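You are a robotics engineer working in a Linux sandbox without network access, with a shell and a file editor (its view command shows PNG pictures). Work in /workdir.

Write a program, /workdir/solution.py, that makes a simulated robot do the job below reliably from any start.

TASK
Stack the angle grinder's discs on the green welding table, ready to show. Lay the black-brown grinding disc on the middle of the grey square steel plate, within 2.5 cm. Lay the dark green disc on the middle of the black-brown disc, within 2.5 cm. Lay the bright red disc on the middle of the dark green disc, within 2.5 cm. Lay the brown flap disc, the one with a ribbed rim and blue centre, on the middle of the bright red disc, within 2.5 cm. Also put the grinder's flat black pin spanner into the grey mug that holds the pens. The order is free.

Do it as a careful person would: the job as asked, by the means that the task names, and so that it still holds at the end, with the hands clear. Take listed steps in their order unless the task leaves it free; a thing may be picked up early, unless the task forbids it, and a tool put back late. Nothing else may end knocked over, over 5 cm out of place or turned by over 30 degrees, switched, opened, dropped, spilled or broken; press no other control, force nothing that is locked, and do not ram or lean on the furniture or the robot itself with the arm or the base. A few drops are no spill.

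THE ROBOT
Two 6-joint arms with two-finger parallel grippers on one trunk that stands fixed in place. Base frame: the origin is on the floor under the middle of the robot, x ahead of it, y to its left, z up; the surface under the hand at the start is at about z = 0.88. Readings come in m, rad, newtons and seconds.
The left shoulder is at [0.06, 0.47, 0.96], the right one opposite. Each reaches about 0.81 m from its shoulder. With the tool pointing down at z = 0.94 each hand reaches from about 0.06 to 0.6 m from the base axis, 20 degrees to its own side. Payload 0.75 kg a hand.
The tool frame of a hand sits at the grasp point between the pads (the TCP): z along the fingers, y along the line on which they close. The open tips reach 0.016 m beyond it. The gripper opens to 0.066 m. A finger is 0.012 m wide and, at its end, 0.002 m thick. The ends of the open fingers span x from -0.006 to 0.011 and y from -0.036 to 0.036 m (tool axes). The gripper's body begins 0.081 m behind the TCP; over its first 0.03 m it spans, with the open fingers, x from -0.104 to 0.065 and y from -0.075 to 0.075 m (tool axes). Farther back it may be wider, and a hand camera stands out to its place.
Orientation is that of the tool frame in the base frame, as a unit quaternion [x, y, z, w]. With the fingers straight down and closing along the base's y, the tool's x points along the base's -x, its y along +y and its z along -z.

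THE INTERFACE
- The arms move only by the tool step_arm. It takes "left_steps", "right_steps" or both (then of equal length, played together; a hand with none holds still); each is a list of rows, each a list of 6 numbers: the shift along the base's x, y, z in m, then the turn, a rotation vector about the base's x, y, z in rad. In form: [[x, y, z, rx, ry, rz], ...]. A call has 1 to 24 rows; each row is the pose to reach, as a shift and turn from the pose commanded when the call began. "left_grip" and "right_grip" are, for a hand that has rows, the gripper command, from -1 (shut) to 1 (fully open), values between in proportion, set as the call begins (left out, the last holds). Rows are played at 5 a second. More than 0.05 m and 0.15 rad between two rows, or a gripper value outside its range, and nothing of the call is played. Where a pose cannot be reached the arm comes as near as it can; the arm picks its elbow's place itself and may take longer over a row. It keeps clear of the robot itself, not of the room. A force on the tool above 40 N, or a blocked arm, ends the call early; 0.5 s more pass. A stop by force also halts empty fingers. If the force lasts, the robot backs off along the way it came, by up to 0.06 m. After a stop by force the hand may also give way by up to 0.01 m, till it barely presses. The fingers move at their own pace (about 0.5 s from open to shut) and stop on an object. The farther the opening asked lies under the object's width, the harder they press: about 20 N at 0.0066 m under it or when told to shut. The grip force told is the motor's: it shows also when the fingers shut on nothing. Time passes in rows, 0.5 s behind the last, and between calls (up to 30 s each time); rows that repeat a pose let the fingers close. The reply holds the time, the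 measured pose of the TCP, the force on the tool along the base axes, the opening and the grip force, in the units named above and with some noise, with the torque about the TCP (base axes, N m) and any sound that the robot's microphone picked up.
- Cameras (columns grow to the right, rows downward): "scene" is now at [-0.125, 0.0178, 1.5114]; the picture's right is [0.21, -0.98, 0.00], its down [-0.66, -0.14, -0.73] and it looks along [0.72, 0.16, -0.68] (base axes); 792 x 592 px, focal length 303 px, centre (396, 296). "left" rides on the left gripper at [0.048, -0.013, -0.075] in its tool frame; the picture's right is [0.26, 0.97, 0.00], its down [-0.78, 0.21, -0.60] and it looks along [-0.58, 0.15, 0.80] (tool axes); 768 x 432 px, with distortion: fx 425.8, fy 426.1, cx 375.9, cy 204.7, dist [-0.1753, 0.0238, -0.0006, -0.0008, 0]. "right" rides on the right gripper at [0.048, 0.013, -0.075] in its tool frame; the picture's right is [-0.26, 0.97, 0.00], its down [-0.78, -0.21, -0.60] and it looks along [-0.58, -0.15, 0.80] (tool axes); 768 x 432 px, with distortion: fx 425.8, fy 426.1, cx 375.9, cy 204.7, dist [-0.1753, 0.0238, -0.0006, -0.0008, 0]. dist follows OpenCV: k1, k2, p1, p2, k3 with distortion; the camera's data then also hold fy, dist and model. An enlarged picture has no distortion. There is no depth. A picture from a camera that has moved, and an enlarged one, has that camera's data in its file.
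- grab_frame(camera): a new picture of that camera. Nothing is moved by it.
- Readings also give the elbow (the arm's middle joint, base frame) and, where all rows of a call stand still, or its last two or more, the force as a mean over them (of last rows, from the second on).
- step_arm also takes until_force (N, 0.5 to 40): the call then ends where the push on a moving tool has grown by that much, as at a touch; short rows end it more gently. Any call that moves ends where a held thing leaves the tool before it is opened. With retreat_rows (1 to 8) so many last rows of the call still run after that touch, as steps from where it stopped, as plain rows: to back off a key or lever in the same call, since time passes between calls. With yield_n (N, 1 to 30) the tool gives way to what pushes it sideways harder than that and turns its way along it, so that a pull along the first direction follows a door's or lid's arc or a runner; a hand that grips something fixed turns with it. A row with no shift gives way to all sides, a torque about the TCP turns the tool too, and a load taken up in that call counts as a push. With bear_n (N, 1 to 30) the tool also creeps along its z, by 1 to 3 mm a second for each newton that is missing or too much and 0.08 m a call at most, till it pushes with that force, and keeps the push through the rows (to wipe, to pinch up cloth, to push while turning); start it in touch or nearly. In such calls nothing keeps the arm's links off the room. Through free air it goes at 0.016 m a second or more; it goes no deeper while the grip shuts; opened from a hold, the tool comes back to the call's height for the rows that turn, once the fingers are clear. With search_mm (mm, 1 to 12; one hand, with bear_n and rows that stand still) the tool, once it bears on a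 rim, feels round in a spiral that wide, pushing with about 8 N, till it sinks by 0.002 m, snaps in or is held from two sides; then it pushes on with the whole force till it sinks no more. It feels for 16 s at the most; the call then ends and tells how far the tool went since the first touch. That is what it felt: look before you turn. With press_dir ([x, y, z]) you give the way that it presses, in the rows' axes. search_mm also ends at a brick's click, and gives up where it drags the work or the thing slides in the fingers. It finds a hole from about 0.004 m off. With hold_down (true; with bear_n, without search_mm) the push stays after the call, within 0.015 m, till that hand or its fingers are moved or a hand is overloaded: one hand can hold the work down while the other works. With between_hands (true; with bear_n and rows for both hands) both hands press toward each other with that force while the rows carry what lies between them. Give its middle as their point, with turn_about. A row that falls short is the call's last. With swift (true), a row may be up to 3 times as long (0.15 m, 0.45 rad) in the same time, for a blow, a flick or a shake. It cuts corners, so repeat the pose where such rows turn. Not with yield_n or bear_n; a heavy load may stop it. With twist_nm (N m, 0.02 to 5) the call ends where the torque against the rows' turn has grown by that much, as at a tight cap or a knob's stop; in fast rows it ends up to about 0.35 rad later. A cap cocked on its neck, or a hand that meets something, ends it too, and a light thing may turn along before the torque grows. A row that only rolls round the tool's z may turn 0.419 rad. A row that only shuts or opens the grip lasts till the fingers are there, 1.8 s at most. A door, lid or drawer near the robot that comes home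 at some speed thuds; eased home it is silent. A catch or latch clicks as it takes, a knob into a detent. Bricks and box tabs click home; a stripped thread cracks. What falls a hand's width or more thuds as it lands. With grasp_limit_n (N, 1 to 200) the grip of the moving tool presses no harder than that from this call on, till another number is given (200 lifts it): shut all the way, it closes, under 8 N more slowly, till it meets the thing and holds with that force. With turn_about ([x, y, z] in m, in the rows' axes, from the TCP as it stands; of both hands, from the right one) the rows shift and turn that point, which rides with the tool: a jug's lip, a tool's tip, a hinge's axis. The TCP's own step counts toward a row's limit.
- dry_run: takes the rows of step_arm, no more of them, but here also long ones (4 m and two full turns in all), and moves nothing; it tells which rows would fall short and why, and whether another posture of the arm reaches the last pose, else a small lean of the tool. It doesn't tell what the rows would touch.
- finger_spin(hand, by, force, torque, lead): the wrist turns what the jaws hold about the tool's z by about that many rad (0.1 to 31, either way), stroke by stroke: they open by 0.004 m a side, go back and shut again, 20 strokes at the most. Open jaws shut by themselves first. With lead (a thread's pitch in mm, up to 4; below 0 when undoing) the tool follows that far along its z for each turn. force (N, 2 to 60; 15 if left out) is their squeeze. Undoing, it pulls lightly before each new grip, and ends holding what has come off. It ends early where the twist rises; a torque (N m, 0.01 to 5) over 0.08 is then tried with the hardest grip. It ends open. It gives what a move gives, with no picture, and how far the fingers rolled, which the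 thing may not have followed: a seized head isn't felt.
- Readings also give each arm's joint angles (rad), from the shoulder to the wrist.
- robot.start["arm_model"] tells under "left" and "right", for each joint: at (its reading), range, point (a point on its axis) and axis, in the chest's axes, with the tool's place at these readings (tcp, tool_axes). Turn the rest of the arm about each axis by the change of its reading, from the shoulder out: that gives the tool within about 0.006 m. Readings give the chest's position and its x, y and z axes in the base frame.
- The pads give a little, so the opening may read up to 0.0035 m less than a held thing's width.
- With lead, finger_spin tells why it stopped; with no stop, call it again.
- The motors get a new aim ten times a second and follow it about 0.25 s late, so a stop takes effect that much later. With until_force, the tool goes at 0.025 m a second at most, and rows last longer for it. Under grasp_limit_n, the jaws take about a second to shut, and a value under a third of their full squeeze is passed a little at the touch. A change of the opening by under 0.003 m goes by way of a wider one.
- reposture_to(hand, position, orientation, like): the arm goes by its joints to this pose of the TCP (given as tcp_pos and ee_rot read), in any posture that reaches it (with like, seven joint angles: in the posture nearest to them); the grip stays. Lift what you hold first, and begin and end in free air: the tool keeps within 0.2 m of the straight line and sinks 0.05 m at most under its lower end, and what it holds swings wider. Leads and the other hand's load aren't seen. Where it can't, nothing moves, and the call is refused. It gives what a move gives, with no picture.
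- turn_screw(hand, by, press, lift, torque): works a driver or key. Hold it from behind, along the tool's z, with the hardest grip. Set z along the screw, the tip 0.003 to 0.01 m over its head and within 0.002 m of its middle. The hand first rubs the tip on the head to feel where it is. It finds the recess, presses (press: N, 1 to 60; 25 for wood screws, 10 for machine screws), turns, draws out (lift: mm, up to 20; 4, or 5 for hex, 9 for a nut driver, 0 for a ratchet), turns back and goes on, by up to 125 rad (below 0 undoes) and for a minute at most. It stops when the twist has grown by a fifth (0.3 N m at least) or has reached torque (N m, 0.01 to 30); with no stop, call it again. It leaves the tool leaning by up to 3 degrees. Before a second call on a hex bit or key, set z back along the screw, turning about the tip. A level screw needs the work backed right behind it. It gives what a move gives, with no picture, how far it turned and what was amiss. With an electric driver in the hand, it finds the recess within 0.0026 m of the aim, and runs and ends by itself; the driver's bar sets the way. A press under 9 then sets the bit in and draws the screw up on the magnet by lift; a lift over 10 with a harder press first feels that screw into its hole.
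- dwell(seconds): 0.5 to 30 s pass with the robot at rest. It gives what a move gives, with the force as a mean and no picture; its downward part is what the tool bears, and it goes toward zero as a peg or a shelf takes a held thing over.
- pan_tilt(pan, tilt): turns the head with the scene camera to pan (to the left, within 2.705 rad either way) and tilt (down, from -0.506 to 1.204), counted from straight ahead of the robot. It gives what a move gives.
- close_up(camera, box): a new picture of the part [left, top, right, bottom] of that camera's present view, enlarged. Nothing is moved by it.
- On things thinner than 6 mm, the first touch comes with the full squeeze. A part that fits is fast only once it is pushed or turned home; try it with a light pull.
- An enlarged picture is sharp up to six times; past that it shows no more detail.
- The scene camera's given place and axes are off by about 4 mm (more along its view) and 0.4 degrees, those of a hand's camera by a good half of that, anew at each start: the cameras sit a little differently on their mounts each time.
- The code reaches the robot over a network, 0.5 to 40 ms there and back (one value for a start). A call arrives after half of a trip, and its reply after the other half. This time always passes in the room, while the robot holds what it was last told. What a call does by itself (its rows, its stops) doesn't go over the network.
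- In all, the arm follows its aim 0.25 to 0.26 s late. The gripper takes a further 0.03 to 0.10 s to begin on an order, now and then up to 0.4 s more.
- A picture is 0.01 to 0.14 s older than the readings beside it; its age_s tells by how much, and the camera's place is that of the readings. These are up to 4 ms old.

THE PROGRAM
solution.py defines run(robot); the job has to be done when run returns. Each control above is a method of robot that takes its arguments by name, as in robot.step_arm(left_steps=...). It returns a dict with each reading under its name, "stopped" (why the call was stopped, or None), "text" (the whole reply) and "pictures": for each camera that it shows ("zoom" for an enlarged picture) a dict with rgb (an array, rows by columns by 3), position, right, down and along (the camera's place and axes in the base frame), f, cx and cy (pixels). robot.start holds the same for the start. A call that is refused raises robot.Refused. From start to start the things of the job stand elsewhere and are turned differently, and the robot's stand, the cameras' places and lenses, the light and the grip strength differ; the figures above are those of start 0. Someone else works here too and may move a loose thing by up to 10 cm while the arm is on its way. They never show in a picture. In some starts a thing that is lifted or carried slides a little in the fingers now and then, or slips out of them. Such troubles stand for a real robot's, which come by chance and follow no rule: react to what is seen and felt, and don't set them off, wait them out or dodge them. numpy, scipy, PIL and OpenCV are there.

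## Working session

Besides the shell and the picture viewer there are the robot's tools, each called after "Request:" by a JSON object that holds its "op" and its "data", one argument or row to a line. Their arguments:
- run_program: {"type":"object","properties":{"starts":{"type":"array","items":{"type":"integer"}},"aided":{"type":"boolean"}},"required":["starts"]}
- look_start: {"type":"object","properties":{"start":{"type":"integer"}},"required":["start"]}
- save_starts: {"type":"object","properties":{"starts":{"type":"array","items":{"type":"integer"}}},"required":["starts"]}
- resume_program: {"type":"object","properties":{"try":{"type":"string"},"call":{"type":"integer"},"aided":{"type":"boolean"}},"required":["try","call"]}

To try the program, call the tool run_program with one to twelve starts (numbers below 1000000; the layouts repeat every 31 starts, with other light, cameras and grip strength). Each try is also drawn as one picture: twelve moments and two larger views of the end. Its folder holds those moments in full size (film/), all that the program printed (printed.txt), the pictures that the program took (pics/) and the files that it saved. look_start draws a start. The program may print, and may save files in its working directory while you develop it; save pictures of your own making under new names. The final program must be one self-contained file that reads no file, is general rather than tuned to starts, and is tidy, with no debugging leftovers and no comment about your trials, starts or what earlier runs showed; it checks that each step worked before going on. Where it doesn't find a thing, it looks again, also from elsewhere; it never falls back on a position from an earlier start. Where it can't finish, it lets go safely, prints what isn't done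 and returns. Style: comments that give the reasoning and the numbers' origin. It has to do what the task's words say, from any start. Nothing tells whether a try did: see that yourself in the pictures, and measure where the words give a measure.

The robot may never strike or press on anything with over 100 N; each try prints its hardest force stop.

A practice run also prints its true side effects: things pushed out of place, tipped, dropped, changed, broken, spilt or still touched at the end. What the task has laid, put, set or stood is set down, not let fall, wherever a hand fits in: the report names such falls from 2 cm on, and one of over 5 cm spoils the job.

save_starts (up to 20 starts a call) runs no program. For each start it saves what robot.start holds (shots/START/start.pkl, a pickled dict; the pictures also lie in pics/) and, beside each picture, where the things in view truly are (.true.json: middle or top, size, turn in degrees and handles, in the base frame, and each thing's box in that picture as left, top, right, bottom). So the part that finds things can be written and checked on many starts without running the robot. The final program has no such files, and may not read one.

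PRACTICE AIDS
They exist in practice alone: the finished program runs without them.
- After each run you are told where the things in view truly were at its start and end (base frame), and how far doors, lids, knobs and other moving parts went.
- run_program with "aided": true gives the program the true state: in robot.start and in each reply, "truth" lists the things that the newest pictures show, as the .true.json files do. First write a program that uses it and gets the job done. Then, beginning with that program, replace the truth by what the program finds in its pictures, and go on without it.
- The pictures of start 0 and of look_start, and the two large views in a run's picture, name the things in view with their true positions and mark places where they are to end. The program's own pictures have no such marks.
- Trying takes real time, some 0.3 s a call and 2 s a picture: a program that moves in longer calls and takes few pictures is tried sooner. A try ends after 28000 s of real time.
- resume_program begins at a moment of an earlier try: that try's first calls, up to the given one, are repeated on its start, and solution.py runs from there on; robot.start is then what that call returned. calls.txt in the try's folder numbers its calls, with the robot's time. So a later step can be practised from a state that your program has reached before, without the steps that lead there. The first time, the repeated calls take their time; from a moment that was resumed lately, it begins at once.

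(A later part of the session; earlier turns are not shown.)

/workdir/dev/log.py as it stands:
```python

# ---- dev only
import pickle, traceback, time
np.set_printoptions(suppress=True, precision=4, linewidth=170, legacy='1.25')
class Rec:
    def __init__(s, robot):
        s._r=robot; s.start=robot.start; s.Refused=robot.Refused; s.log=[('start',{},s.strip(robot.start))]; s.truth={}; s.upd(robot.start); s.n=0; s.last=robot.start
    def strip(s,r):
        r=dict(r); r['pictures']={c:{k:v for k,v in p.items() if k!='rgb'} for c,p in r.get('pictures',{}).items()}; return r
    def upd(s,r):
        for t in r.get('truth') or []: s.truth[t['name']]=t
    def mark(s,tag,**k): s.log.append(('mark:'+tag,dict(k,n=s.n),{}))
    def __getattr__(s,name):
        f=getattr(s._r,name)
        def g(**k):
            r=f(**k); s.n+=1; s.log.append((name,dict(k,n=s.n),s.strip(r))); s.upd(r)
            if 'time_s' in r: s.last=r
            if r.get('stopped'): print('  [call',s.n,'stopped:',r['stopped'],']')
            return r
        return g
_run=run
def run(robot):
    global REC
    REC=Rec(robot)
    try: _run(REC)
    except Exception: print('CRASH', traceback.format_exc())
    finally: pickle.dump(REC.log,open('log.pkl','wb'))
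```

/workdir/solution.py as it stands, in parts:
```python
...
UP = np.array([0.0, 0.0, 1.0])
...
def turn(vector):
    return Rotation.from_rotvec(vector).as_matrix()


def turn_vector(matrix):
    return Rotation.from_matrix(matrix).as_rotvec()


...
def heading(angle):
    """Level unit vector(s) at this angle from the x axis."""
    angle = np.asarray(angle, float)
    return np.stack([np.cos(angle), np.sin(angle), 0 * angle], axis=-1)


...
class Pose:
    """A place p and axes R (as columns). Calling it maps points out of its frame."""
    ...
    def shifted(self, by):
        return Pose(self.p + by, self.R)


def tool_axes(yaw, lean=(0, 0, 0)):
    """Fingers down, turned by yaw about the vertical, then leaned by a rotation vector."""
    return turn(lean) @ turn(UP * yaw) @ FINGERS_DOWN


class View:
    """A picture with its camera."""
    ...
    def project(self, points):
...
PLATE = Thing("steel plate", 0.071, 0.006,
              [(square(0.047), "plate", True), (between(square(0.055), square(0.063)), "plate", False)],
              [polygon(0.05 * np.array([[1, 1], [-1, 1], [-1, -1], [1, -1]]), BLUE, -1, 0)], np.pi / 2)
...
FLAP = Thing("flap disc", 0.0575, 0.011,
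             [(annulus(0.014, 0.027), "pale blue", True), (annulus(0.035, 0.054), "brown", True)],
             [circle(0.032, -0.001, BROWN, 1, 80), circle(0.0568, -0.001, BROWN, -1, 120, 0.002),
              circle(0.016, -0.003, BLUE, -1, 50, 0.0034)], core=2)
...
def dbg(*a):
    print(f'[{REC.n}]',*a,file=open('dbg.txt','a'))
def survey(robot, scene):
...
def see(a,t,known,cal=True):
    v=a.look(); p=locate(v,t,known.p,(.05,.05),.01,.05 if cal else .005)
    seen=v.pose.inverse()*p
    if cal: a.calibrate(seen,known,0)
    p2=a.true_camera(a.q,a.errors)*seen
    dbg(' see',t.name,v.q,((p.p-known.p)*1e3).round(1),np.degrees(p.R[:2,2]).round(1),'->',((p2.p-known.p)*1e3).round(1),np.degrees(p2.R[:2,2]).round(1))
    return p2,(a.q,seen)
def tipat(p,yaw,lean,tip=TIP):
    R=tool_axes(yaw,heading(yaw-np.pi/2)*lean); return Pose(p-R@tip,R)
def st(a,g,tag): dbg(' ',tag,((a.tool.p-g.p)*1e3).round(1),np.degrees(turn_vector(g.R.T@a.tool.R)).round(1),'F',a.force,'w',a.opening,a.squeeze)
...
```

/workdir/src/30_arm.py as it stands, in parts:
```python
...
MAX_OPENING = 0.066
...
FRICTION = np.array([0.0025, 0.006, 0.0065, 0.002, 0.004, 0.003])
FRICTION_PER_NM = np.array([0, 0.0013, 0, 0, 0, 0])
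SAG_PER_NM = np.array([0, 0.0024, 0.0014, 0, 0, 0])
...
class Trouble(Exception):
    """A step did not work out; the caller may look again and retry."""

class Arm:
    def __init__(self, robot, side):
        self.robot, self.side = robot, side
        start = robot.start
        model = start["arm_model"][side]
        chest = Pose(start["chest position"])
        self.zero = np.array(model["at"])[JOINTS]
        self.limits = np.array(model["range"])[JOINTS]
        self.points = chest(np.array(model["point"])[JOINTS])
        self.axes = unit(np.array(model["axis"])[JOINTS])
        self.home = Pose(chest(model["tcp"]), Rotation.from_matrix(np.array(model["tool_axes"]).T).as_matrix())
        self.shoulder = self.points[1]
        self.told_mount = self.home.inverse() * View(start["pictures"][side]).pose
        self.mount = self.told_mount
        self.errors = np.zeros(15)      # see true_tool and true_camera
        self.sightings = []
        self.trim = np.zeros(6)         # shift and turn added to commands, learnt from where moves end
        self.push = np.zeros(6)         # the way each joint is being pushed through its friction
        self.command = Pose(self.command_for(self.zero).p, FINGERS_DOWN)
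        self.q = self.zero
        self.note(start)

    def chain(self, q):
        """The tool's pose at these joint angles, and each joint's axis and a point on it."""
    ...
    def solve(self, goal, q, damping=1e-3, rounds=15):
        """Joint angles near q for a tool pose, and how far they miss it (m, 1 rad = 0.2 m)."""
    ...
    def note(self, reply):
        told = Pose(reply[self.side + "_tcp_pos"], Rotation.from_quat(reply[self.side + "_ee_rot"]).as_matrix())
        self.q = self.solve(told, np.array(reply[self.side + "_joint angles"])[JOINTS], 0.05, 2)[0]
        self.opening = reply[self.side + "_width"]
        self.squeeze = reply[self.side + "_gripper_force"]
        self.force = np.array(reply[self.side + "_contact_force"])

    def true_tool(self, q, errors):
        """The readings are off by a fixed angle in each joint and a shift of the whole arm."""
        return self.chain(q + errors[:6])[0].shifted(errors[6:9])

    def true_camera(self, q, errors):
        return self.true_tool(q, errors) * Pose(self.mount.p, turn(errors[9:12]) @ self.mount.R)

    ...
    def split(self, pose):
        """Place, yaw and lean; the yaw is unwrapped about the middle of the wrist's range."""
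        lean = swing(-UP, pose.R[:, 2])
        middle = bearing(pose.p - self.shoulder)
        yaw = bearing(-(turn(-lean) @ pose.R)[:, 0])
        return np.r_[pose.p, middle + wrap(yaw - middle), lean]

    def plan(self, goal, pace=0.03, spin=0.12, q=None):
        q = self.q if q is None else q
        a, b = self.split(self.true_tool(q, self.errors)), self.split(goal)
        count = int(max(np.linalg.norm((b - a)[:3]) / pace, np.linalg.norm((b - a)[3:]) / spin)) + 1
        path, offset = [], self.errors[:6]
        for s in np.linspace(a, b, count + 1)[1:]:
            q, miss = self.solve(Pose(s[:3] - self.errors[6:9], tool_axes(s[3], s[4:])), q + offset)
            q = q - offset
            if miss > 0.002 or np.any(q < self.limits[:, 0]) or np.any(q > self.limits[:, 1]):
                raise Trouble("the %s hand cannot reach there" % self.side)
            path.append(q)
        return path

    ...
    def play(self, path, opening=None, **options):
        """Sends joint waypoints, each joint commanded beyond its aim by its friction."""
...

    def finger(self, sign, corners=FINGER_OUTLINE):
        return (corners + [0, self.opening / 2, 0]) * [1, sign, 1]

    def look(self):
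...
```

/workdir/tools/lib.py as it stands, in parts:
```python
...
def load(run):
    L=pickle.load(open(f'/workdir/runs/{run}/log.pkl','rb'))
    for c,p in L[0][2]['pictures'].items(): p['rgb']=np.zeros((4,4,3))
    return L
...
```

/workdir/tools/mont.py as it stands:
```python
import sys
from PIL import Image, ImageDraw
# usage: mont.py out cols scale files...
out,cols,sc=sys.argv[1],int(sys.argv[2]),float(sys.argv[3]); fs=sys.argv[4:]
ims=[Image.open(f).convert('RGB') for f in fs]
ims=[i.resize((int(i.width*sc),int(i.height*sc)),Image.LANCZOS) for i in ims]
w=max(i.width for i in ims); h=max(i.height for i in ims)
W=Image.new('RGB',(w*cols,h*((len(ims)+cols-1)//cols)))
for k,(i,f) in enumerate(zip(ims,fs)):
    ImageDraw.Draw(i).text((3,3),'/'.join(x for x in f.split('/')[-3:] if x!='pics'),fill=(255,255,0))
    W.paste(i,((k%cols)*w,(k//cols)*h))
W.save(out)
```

```bash
cd /workdir && python3 - <<'E'
s=open('src/30_arm.py').read()
a=s.index('    def plan(self'); b=s.index('    def finger(self')
new='''    def plan(self, goal, pace=0.03, spin=0.12, q=None, count=None):
        """Joint waypoints of a straight move, from where the arm is or from q."""
        q = self.q if q is None else q
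        a, b = self.split(self.true_tool(q, self.errors)), self.split(goal)
        count = count or int(max(np.linalg.norm((b - a)[:3]) / pace, np.linalg.norm((b - a)[3:]) / spin)) + 1
        path, offset = [], self.errors[:6]
        for s in np.linspace(a, b, count + 1)[1:]:
            q, miss = self.solve(Pose(s[:3] - self.errors[6:9], tool_axes(s[3], s[4:])), q + offset)
            q = q - offset
            if miss > 0.002 or np.any(q < self.limits[:, 0]) or np.any(q > self.limits[:, 1]):
                raise Trouble("the %s hand cannot reach there" % self.side)
            path.append(q)
        return path

    def command_for(self, q):
        """The pose to command so that the soft joints end at q."""
        tool, axes, points = self.chain(q)
        torque = np.zeros(6)
        for kg, place, n in ((0.8, points[2], 2), (0.55, points[4], 3), (0.9, tool([0, 0, -0.11]), 6)):
            torque[:n] -= 9.81 * kg * np.cross(axes[:n], place - points[:n])[:, 2]
        pose = self.chain(q - SAG_PER_NM * torque + self.push * (FRICTION + FRICTION_PER_NM * abs(torque)))[0]
        return Pose(pose.p + self.trim[:3], turn(self.trim[3:]) @ pose.R)

    def commands(self, path, before):
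        """Poses to command along joint waypoints, each joint beyond its aim by its friction."""
        commands = []
        for q in path:
            moving = abs(q - before) > 0.0012
            self.push = np.where(moving, np.sign(q - before), self.push * 0.7)
            before = np.where(moving, q, before)
            commands.append(self.command_for(q))
        self.aim = path[-1]
        return commands + commands[-1:]

    def move(self, goal, pace=0.03, spin=0.12, within=None, opening=None, learn=True):
        for _ in range(4):
            play({self: self.commands(self.plan(goal, pace, spin), self.q)}, opening)
            if learn:
                self.trim += 0.6 * np.r_[goal.p - self.tool.p, turn_vector(goal.R @ self.tool.R.T)]
            if within is None or np.linalg.norm(self.tool.p - goal.p) < within:
                return

    def grip(self, opening, rows=3, **options):
        play({self: [self.command] * rows}, opening, **options)

'''
s=s[:a]+new+s[b:]
s=s.replace('''class Arm:
''','''def play(commands, opening=None, **options):
    """Plays equally long lists of commanded poses, one list for each arm that moves."""
    robot = next(iter(commands)).robot
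    for first in range(0, max(map(len, commands.values())), 24):
        for arm, poses in commands.items():
            part = poses[first:first + 24]
            options[arm.side + "_steps"] = [
                np.r_[c.p - arm.command.p, turn_vector(c.R @ arm.command.R.T)].tolist() for c in part]
            if opening is not None:
                options[arm.side + "_grip"] = float(np.clip(2 * opening / MAX_OPENING - 1, -1, 1))
        reply = robot.step_arm(**options)
        for arm, poses in commands.items():
            arm.note(reply)
            arm.command = poses[first:first + 24][-1]
            if reply["stopped"]:
                arm.command, arm.aim, arm.push = arm.chain(arm.q)[0], arm.q, np.zeros(6)
        if reply["stopped"]:
            raise Trouble("a move was stopped: " + reply["stopped"])


class Arm:
''')
s=s.replace('''        self.note(start)
''','''        self.note(start)
        self.aim = self.q
''')
open('src/30_arm.py','w').write(s)
E
cat > dev/exp_two.py <<'E'
def run(robot):
    arms={s:Arm(robot,s) for s in ('left','right')}; L,R=arms['left'],arms['right']
    park={s:Pose([.28,y,1.12],tool_axes(0)) for s,y in (('left',.53),('right',-.53))}
    for s,a in arms.items(): a.move(park[s],.04)
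    robot.pan_tilt(pan=0,tilt=0.85)
    scene=View(robot.grab_frame(camera='scene')['pictures']['scene'])
    F=survey(robot,scene)
    lean=np.radians(35); yaw={L:-np.pi/2,R:np.pi/2}; fl={}; tg={}
    C=np.array([-.0016,0,.016])
    def hold(a,p,gap,h=.0075): return tipat(p-UP*(.011-h)-heading(yaw[a])*(.0471+gap),yaw[a],lean,C)
    for a in (L,R):
        a.move(tipat(F[PLATE].p,yaw[a],lean,[-.03,0,.09])); _,tg[a]=see(a,PLATE,F[PLATE])
        a.move(tipat(F[FLAP].p,yaw[a],lean,[-.03,0,.09])); fl[a],_=see(a,FLAP,F[FLAP])
        a.move(hold(a,fl[a].p,.06).shifted(UP*.03))
    def zoom(p,w=100):
        u=scene.project(p); robot.close_up(camera='scene',box=(np.r_[u,u]+[-w,-w,w,w//2]).astype(int).tolist())
        t=robot.truth['flap disc']; dbg('   truth',t['centre'],t['tilt'],t['foot_top_z'])
    for a in (L,R):
        a.move(hold(a,fl[a].p,.012).shifted(UP*.012),.02); fl[a],_=see(a,FLAP,F[FLAP])
        g=hold(a,fl[a].p,.006); a.move(g,.005,within=.001); st(a,g,'ready')
    zoom(fl[L].p)
    def both(goals,count,tag):
        play({a:a.commands(a.plan(g,q=a.aim,count=count),a.aim) for a,g in goals.items()})
        for a,g in goals.items(): st(a,g,tag+' '+a.side)
    for d in (0,-.002,-.004,-.006):
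        both({a:hold(a,fl[a].p,d) for a in (L,R)},2,f'sq {d}')
    zoom(fl[L].p,60); L.look(); R.look()
    both({a:hold(a,fl[a].p+UP*.015,d) for a in (L,R)},4,'lift'); zoom(fl[L].p,60)
    both({a:hold(a,fl[a].p+UP*.035,d) for a in (L,R)},4,'lift'); zoom(fl[L].p,60); L.look(); R.look()
    top={a:(a.true_camera(tg[a][0],a.errors)*tg[a][1]).p+UP*.011 for a in (L,R)}
    both({a:hold(a,top[a]+UP*.03,d) for a in (L,R)},18,'carry'); zoom(top[L])
    for z in (.01,.003,0,-.002):
        both({a:hold(a,top[a]+UP*z,d) for a in (L,R)},4,f'down {z}')
    zoom(top[L],60)
    both({a:hold(a,top[a],.01) for a in (L,R)},5,f'open')
    both({a:hold(a,top[a]+UP*.03,.06) for a in (L,R)},5,f'away'); zoom(top[L],60)
E
cat > build.sh <<'E'
#!/bin/sh
cd /workdir; cat src/[123]*.py dev/common.py dev/exp_$1.py dev/log.py > solution.py
E
chmod +x build.sh; ./build.sh two; python3 - <<'E'
import json
for s in range(20):
    T={t['name']:t for t in json.load(open(f'/workdir/shots/{s}/pics/000_scene.true.json'))['things']}
    print(s,*[(n[:5],T[n]['centre'][:2]) for n in ('flap disc','square steel plate','green grinding disc','worn grinding disc','red grinding disc','pin spanner','pen mug') if n in T])
E
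```

```text
0 ('flap ', [0.311, 0.108]) ('squar', [0.444, -0.003]) ('green', [0.32, -0.05]) ('worn ', [0.375, 0.391]) ('red g', [0.369, -0.281]) ('pin s', [0.381, -0.13]) ('pen m', [0.565, -0.243])
1 ('flap ', [0.309, 0.148]) ('squar', [0.43, -0.008]) ('green', [0.276, -0.018]) ('worn ', [0.301, 0.348]) ('red g', [0.433, -0.274]) ('pin s', [0.381, -0.13]) ('pen m', [0.565, -0.243])
2 ('flap ', [0.385, 0.179]) ('squar', [0.42, 0.003]) ('green', [0.278, -0.042]) ('worn ', [0.363, 0.399]) ('red g', [0.356, -0.348]) ('pin s', [0.381, -0.13]) ('pen m', [0.565, -0.243])
3 ('flap ', [0.363, 0.095]) ('squar', [0.441, -0.067]) ('green', [0.284, -0.082]) ('worn ', [0.281, 0.335]) ('red g', [0.417, -0.381]) ('pin s', [0.381, -0.18]) ('pen m', [0.565, -0.293])
4 ('flap ', [0.333, 0.13]) ('squar', [0.43, -0.007]) ('green', [0.32, -0.05]) ('worn ', [0.324, 0.327]) ('red g', [0.398, -0.383]) ('pin s', [0.381, -0.13]) ('pen m', [0.565, -0.243])
5 ('flap ', [0.322, 0.159]) ('squar', [0.43, -0.008]) ('green', [0.297, 0.009]) ('worn ', [0.364, 0.307]) ('red g', [0.308, -0.425]) ('pin s', [0.381, -0.13]) ('pen m', [0.565, -0.243])
6 ('flap ', [0.35, 0.222]) ('squar', [0.433, 0.046]) ('green', [0.289, -0.001]) ('worn ', [0.353, 0.359]) ('red g', [0.386, -0.41]) ('pin s', [0.381, -0.13]) ('pen m', [0.565, -0.243])
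7 ('flap ', [0.378, 0.149]) ('squar', [0.434, 0.011]) ('green', [0.283, 0.001]) ('worn ', [0.347, 0.296]) ('red g', [0.345, -0.408]) ('pin s', [0.381, -0.13]) ('pen m', [0.565, -0.243])
8 ('flap ', [0.284, 0.137]) ('squar', [0.43, -0.008]) ('green', [0.281, -0.001]) ('worn ', [0.342, 0.364]) ('red g', [0.415, -0.305]) ('pin s', [0.381, -0.13]) ('pen m', [0.565, -0.243])
9 ('flap ', [0.273, 0.029]) ('squar', [0.4, 0.041]) ('green', [0.32, -0.1]) ('worn ', [0.32, 0.276]) ('red g', [0.368, -0.294]) ('pin s', [0.381, -0.18]) ('pen m', [0.565, -0.293])
10 ('flap ', [0.356, 0.175]) ('squar', [0.48, 0.043]) ('green', [0.348, 0.014]) ('worn ', [0.345, 0.372]) ('red g', [0.381, -0.384]) ('pin s', [0.431, -0.08]) ('pen m', [0.615, -0.193])
11 ('flap ', [0.394, 0.044]) ('squar', [0.43, -0.107]) ('green', [0.32, -0.15]) ('worn ', [0.328, 0.249]) ('red g', [0.42, -0.33]) ('pin s', [0.381, -0.23]) ('pen m', [0.565, -0.343])
12 ('flap ', [0.342, 0.173]) ('squar', [0.479, 0.076]) ('green', [0.352, 0.024]) ('worn ', [0.345, 0.315]) ('red g', [0.434, -0.334]) ('pin s', [0.431, -0.08]) ('pen m', [0.615, -0.193])
13 ('flap ', [0.426, 0.13]) ('squar', [0.472, -0.033]) ('green', [0.329, -0.036]) ('worn ', [0.454, 0.342]) ('red g', [0.344, -0.376]) ('pin s', [0.431, -0.18]) ('pen m', [0.615, -0.293])
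14 ('flap ', [0.417, 0.149]) ('squar', [0.48, -0.007]) ('green', [0.327, -0.038]) ('worn ', [0.358, 0.325]) ('red g', [0.461, -0.343]) ('pin s', [0.431, -0.13]) ('pen m', [0.615, -0.243])
15 ('flap ', [0.379, 0.14]) ('squar', [0.41, -0.025]) ('green', [0.281, -0.043]) ('worn ', [0.389, 0.334]) ('red g', [0.438, -0.228]) ('pin s', [0.381, -0.13]) ('pen m', [0.565, -0.243])
16 ('flap ', [0.438, 0.237]) ('squar', [0.489, 0.011]) ('green', [0.349, 0.064]) ('worn ', [0.338, 0.425]) ('red g', [0.453, -0.304]) ('pin s', [0.431, -0.08]) ('pen m', [0.615, -0.193])
17 ('flap ', [0.372, 0.19]) ('squar', [0.441, -0.019]) ('green', [0.281, -0.044]) ('worn ', [0.386, 0.356]) ('red g', [0.377, -0.393]) ('pin s', [0.381, -0.13]) ('pen m', [0.565, -0.243])
18 ('flap ', [0.298, 0.153]) ('squar', [0.43, -0.008]) ('green', [0.289, 0.003]) ('worn ', [0.316, 0.335]) ('red g', [0.386, -0.373]) ('pin s', [0.381, -0.13]) ('pen m', [0.565, -0.243])
19 ('flap ', [0.359, 0.118]) ('squar', [0.43, -0.007]) ('green', [0.298, -0.026]) ('worn ', [0.294, 0.288]) ('red g', [0.363, -0.267]) ('pin s', [0.381, -0.13]) ('pen m', [0.565, -0.243])
```

Request:
{"op": "run_program", "data": {
  "starts": [4],
  "aided": true
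}}

```text
start 4: the program ran to its end; ended at 24 s after 18 calls; force stops 0; side effects: none; picture: runs/007_start4/film.png
truly, at the start (base frame, m): worn grinding disc middle [0.324, 0.327, 0.882], turned -99.0 degrees; square steel plate middle [0.43, -0.007, 0.883], turned -90.0 degrees; green grinding disc middle [0.32, -0.05, 0.882], turned -90.0 degrees; red grinding disc middle [0.398, -0.383, 0.883], turned -17.0 degrees; flap disc middle [0.333, 0.13, 0.885], turned 6.0 degrees; pin spanner middle [0.381, -0.13, 0.881], turned -90.0 degrees; pen mug middle [0.565, -0.243, 0.931], turned -90.0 degrees; blue paint pen middle [0.544, -0.205, 0.955], turned -85.0 degrees; green paint pen middle [0.557, -0.209, 0.95], turned -85.0 degrees; yellow paint pen middle [0.569, -0.242, 0.95], turned -85.0 degrees; welder cord middle [0.622, 0.302, 0.905]
truly, at the end (base frame, m): worn grinding disc middle [0.324, 0.327, 0.882], turned -99.0 degrees; square steel plate middle [0.43, -0.007, 0.883], turned -90.0 degrees; green grinding disc middle [0.32, -0.05, 0.882], turned -90.0 degrees; red grinding disc middle [0.398, -0.383, 0.883], turned -17.0 degrees; flap disc middle [0.333, 0.13, 0.885], turned 6.0 degrees; pin spanner middle [0.381, -0.13, 0.881], turned -90.0 degrees; pen mug middle [0.565, -0.243, 0.931], turned -90.0 degrees; earth lead middle [0.606, 0.124, 0.892]; gun hose middle [0.631, 0.084, 0.928]; blue paint pen middle [0.544, -0.205, 0.955], turned -85.0 degrees; welder cord middle [0.622, 0.302, 0.905]; gun trigger middle [0.637, 0.173, 0.898], slid to -0.0 (shut 0.0, open 0.005); green paint pen middle [0.557, -0.209, 0.95], turned -85.0 degrees; welding gun middle [0.639, 0.165, 0.898], turned -114.0 degrees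; yellow paint pen middle [0.569, -0.242, 0.95], turned -85.0 degrees; earth clamp lever middle [0.686, 0.074, 0.896], turned to -0.0 degrees (shut 0.0, open 22.0)
truly, parts that move: gun trigger slides from 0 (shut) to 5 (open) mm: -0 at the start, -0 to -0 on the way, -0 at the end; earth clamp lever turns from 0 (shut) to 22 (open) degrees: -0 at the start, -0 to -0 on the way, -0 at the end
CRASH Traceback (most recent call last):
  File "solution.py", line 618, in run
    try: _run(REC)
         ~~~~^^^^^
  File "solution.py", line 576, in run
    a.move(hold(a,fl[a].p,.012).shifted(UP*.012),.02); fl[a],_=see(a,FLAP,F[FLAP])
                                                               ~~~^^^^^^^^^^^^^^^^
  File "solution.py", line 550, in see
    seen=v.pose.inverse()*p
         ~~~~~~~~~~~~~~~~^~
  File "solution.py", line 63, in __mul__
    return Pose(self(other.p), self.R @ other.R)
                     ^^^^^^^
AttributeError: 'NoneType' object has no attribute 'p'
```

```bash
cd /workdir && cat runs/007_start4/dbg.txt; ls runs/007_start4/pics runs/007_start4/film; python3 tools/mont.py /tmp/m.png 2 0.9 $(ls runs/007_start4/pics/*_{left,right}.png | grep -v 000_) $(ls runs/007_start4/film/* | tail -1)
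```

```text
[6] {'steel': ([0.43, -0.009], (1.0, 0.84, 108)), 'dark ': ([0.319, -0.053], (0.81, 1.0, 199)), 'red d': ([0.399, -0.387], (0.76, 1.0, 200)), 'pin s': ([0.38, -0.133], (1.0, 1.0, 96)), 'black': ([0.322, 0.325], (0.79, 1.0, 200)), 'flap ': ([0.332, 0.127], (0.99, 0.95, 238))}
[8]  see steel plate (0.57, 0.95, 121) [-1.1 -1.6 -2.9] [0.5 0.3] -> [ 0. -0. -0.] [0. 0.]
[10]  see flap disc (0.55, 0.47, 111) [0.3 3.3 4.3] [0.1 0.4] -> [-0.3  2.1  1. ] [0.  0.2]
[13]  see steel plate (0.76, 1.0, 125) [-0.5  6.6 -6.5] [0.2 1.5] -> [0.2 0.5 0. ] [0.  0.1]
[15]  see flap disc (0.52, 0.57, 129) [ 0.5 -2.   3.1] [-0.7  0.5] -> [ 0. -1.  1.] [-0.3  0.3]
runs/007_start4/film:
00_0s.png
01_0s.png
02_5s.png
03_5s.png
04_5s.png
05_12s.png
06_12s.png
07_20s.png
08_20s.png
09_20s.png
10_24s.png
11_24s.png

runs/007_start4/pics:
000_left.json
000_left.png
000_right.json
000_right.png
000_scene.json
000_scene.png
004_scene.json
004_scene.png
005_zoom.json
005_zoom.png
006_zoom.json
006_zoom.png
009_left.json
009_left.png
011_left.json
011_left.png
015_right.json
015_right.png
017_right.json
017_right.png
020_left.json
020_left.png
```

View /tmp/m.png

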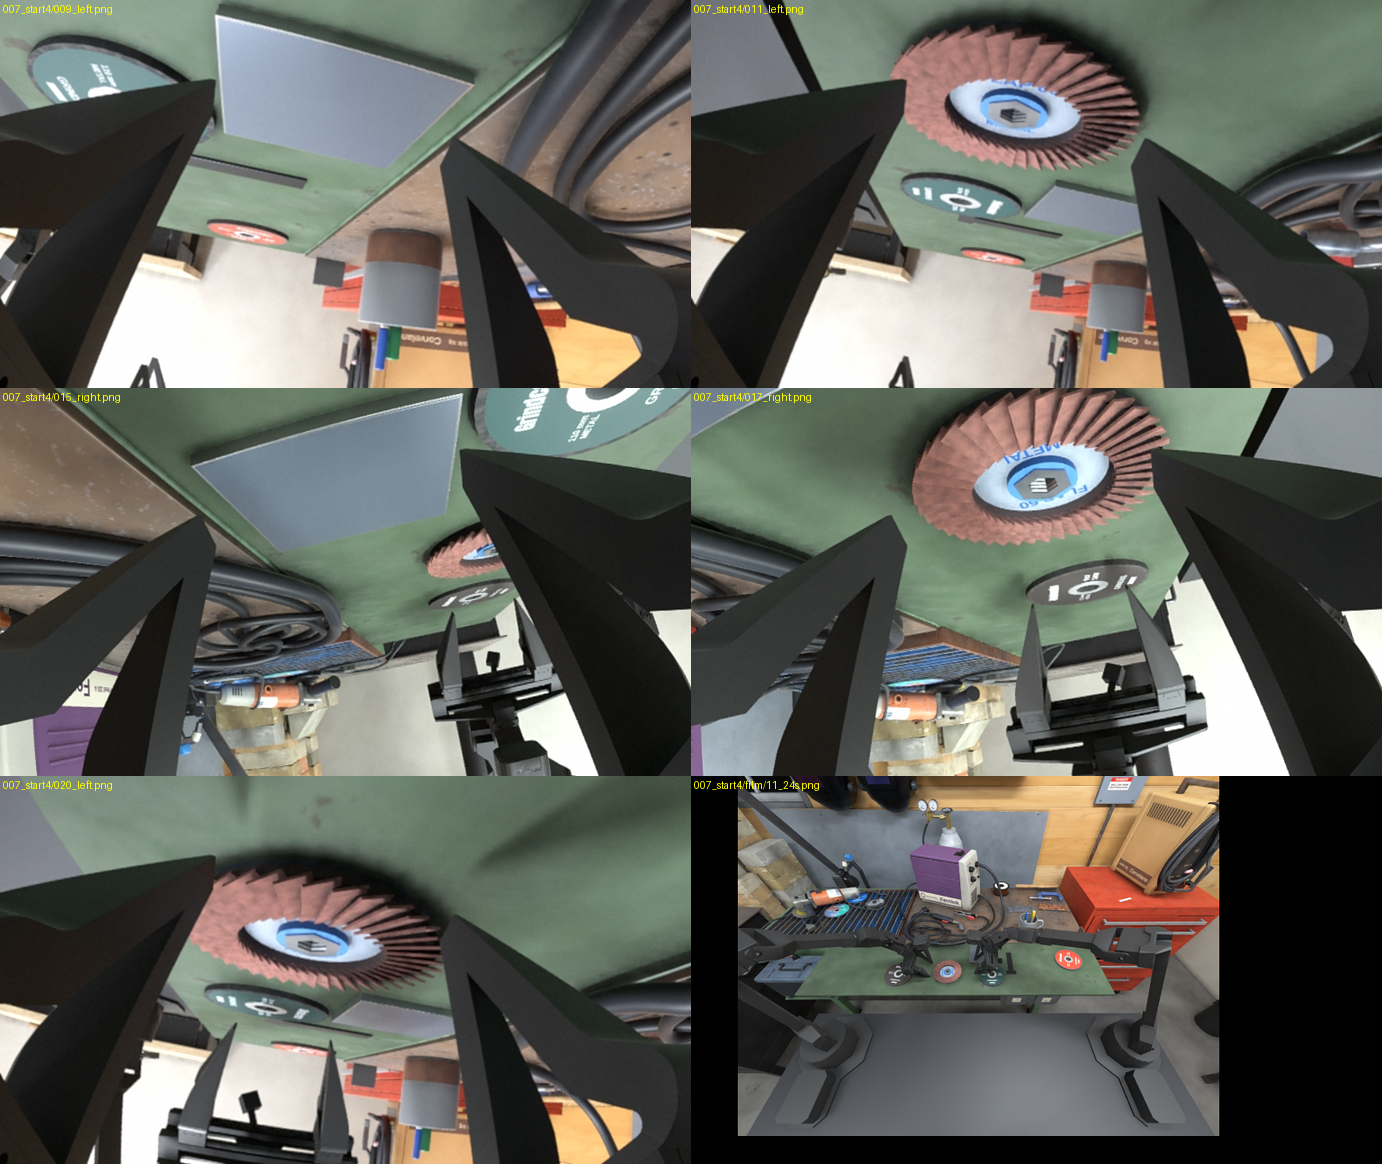

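```bash
cd /workdir && python3 - <<'E'
s=open('dev/exp_two.py').read()
s=s.replace("yaw[a],lean,[-.03,0,.09])","yaw[a],.38,[-.035,0,.09])").replace(".shifted(UP*.012),.02); fl[a],_=see(a,FLAP,F[FLAP])",".shifted(UP*.012),.02)")
open('dev/exp_two.py','w').write(s)
E
./build.sh two
```

```text
(no output)
```

Request:
{"op": "run_program", "data": {
  "starts": [4],
  "aided": true
}}

```text
start 4: the program ran to its end; ended at 53 s after 46 calls; force stops 0; side effects: none; picture: runs/008_start4/film.png
truly, at the start (base frame, m): worn grinding disc middle [0.324, 0.327, 0.882], turned -99.0 degrees; square steel plate middle [0.43, -0.007, 0.883], turned -90.0 degrees; green grinding disc middle [0.32, -0.05, 0.882], turned -90.0 degrees; red grinding disc middle [0.398, -0.383, 0.883], turned -17.0 degrees; flap disc middle [0.333, 0.13, 0.885], turned 6.0 degrees; pin spanner middle [0.381, -0.13, 0.881], turned -90.0 degrees; pen mug middle [0.565, -0.243, 0.931], turned -90.0 degrees; blue paint pen middle [0.544, -0.205, 0.955], turned -85.0 degrees; green paint pen middle [0.557, -0.209, 0.95], turned -85.0 degrees; yellow paint pen middle [0.569, -0.242, 0.95], turned -85.0 degrees; welder cord middle [0.622, 0.302, 0.905]
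truly, at the end (base frame, m): worn grinding disc middle [0.324, 0.327, 0.882], turned -99.0 degrees; square steel plate middle [0.43, -0.007, 0.883], turned -90.0 degrees; green grinding disc middle [0.32, -0.05, 0.882], turned -90.0 degrees; red grinding disc middle [0.398, -0.383, 0.883], turned -17.0 degrees; flap disc middle [0.434, -0.007, 0.891], turned 4.0 degrees; pin spanner middle [0.381, -0.13, 0.881], turned -90.0 degrees; pen mug middle [0.565, -0.243, 0.931], turned -90.0 degrees; blue paint pen middle [0.544, -0.205, 0.955], turned -85.0 degrees; green paint pen middle [0.557, -0.209, 0.95], turned -85.0 degrees; earth lead middle [0.606, 0.124, 0.892]; gun hose middle [0.631, 0.084, 0.928]; gun trigger middle [0.637, 0.173, 0.898], slid to -0.0 (shut 0.0, open 0.005); welding gun middle [0.639, 0.165, 0.898], turned -114.0 degrees; earth clamp lever middle [0.686, 0.074, 0.896], turned to -0.0 degrees (shut 0.0, open 22.0); welder cord middle [0.622, 0.302, 0.905]; earth clamp middle [0.706, 0.07, 0.895], turned -111.0 degrees
truly, parts that move: gun trigger slides from 0 (shut) to 5 (open) mm: -0 at the start, -0 to -0 on the way, -0 at the end; earth clamp lever turns from 0 (shut) to 22 (open) degrees: -0 at the start, -0 to -0 on the way, -0 at the end
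```

```bash
cd /workdir && cat runs/008_start4/dbg.txt; python3 tools/mont.py /tmp/m.png 3 0.7 $(ls runs/008_start4/pics/*.png | tail -11)
```

```text
[6] {'steel': ([0.43, -0.009], (1.0, 0.91, 116)), 'dark ': ([0.319, -0.053], (0.81, 1.0, 199)), 'red d': ([0.399, -0.387], (0.76, 1.0, 200)), 'pin s': ([0.38, -0.133], (1.0, 1.0, 96)), 'black': ([0.322, 0.325], (0.79, 1.0, 200)), 'flap ': ([0.332, 0.127], (0.99, 0.95, 238))}
[8]  see steel plate (0.48, 0.87, 108) [-1.9  0.6 -5.5] [0.9 0.1] -> [ 0.  0. -0.] [0. 0.]
[10]  see flap disc (0.56, 0.63, 149) [0.3 4.1 4.7] [-0.1 -0. ] -> [-0.3  2.   1.3] [-0.  0.]
[13]  see steel plate (0.81, 0.99, 127) [ 2.2  4.2 -6. ] [-0.5  1.7] -> [0.2 0.4 0. ] [0.  0.1]
[15]  see flap disc (0.87, 0.61, 136) [ 0.2 -2.1  3.9] [0.2 0.3] -> [-0.  -0.9  1.8] [0.1 0.2]
[20]   ready [-0.6 -0.5 -0.2] [ 0.  -0.  -0.1] F [-1.2  1.   3.9] w 0.0655 0.1
[22]   ready [-0.4  0.6  0.3] [ 0.1 -0.2  0.2] F [ -9.1 -18.2   0.7] w 0.066 0.0
[23]    truth [0.333, 0.13, 0.885] 0 [0.88, 0.891]
[24]   sq 0 left [1.  0.5 0.1] [ 0.  -0.  -0.1] F [-9.9  7.1  1.6] w 0.066 0.1
[24]   sq 0 right [-0.3 -0.6 -0.1] [-0.1  0.3  0. ] F [ -8.1 -15.    0.1] w 0.066 0.0
[25]   sq -0.002 left [1.9 0.3 0.8] [-0.1  0.  -0.4] F [-8.9  7.6  3.1] w 0.066 0.0
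[25]   sq -0.002 right [ 0.4 -0.7 -1. ] [ 0.1  0.4 -0.1] F [-12.5 -20.9  -1.6] w 0.066 0.1
[26]   sq -0.004 left [2.7 2.6 0.9] [-0.3  0.  -0.2] F [-5.7  8.4  3.7] w 0.066 0.1
[26]   sq -0.004 right [ 1.2 -2.4 -1.6] [ 0.   0.6 -0.2] F [-12.4 -24.5   0.2] w 0.066 0.1
[27]   sq -0.006 left [3.1 4.8 0.7] [-0.4  0.1 -0.2] F [-11.6  14.9   3.7] w 0.066 0.1
[27]   sq -0.006 right [ 1.8 -4.  -1.6] [-0.   0.7 -0.3] F [-13.7 -27.5   0.7] w 0.066 0.0
[28]    truth [0.335, 0.132, 0.885] 0 [0.88, 0.891]
[31]   lift left [ 3.3  4.9 -3.4] [ 0.1  0.5 -0.5] F [  0.6   5.5 -10.4] w 0.066 0.0
[31]   lift right [ 2.8 -4.  -8.3] [-0.3  1.1 -0.1] F [ -1.   -6.6 -10.1] w 0.066 0.1
[32]    truth [0.335, 0.132, 0.895] 2 [0.887, 0.903]
[33]   lift left [ 3.7  4.7 -4. ] [ 0.1  0.7 -0.3] F [  0.4   5.  -10.1] w 0.066 0.0
[33]   lift right [ 2.6 -4.5 -8.9] [-0.3  1.3  0.1] F [ -2.7  -8.2 -10.7] w 0.066 0.0
[34]    truth [0.336, 0.132, 0.915] 2 [0.907, 0.922]
[37]   carry left [ 6.9  9.6 -3.3] [-0.4  0.9 -0.4] F [-15.8  20.8  -2.1] w 0.066 0.2
[37]   carry right [ 6.2 -8.5 -5.7] [ 0.2  1.2 -0.3] F [17.3  8.  -2.8] w 0.066 0.1
[38]    truth [0.437, -0.006, 0.914] 0 [0.907, 0.92]
[39]   down 0.01 left [ 7.6  8.9 -3.6] [-0.5  0.9 -0.4] F [2.  6.3 4. ] w 0.066 0.1
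[39]   down 0.01 right [ 6.7 -8.6 -1.7] [ 0.1  1.  -0.2] F [ 3.  -3.7  7. ] w 0.066 0.1
[40]   down 0.003 left [8.1 8.6 1.1] [-0.7  0.4 -0.3] F [-2.3 10.4  7.7] w 0.066 0.5
[40]   down 0.003 right [ 6.9 -8.9 -1.8] [ 0.2  1.  -0.3] F [ 4.5 -5.6  8.8] w 0.066 0.0
[41]   down 0 left [8.4 8.5 3.4] [-0.8  0.4 -0.3] F [ 0.2  9.8 10.9] w 0.066 0.1
[41]   down 0 right [ 7.1 -9.1 -0.3] [ 0.4  0.8 -0.2] F [ 4.9 -5.4  8.4] w 0.066 0.3
[42]   down -0.002 left [8.6 8.6 3.9] [-0.8  0.4 -0.3] F [ 1.9  7.4 11.2] w 0.066 0.1
[42]   down -0.002 right [ 7.2 -8.9  0.9] [ 0.5  0.7 -0.2] F [ 4.2 -5.7  9.3] w 0.066 0.1
[43]    truth [0.438, -0.007, 0.891] 0 [0.886, 0.897]
[44]   open left [ 1.4 -0.8 -1.7] [ 0.1  0.1 -0.2] F [ 14.4 -13.6  -3.4] w 0.066 0.0
[44]   open right [ 1.4  0.3 -1.8] [-0.1  0.2  0.2] F [11.7 11.4 -5. ] w 0.066 0.1
[45]   away left [ 1.2  0.2 -3.8] [ 0.2 -0.  -0.3] F [ 15.  -11.4  -2.9] w 0.066 0.1
[45]   away right [ 0.2  1.4 -0.4] [-0.2  0.1  0.1] F [15.2 10.9 -3.7] w 0.066 0.0
[46]    truth [0.434, -0.007, 0.891] 0 [0.886, 0.897]
```

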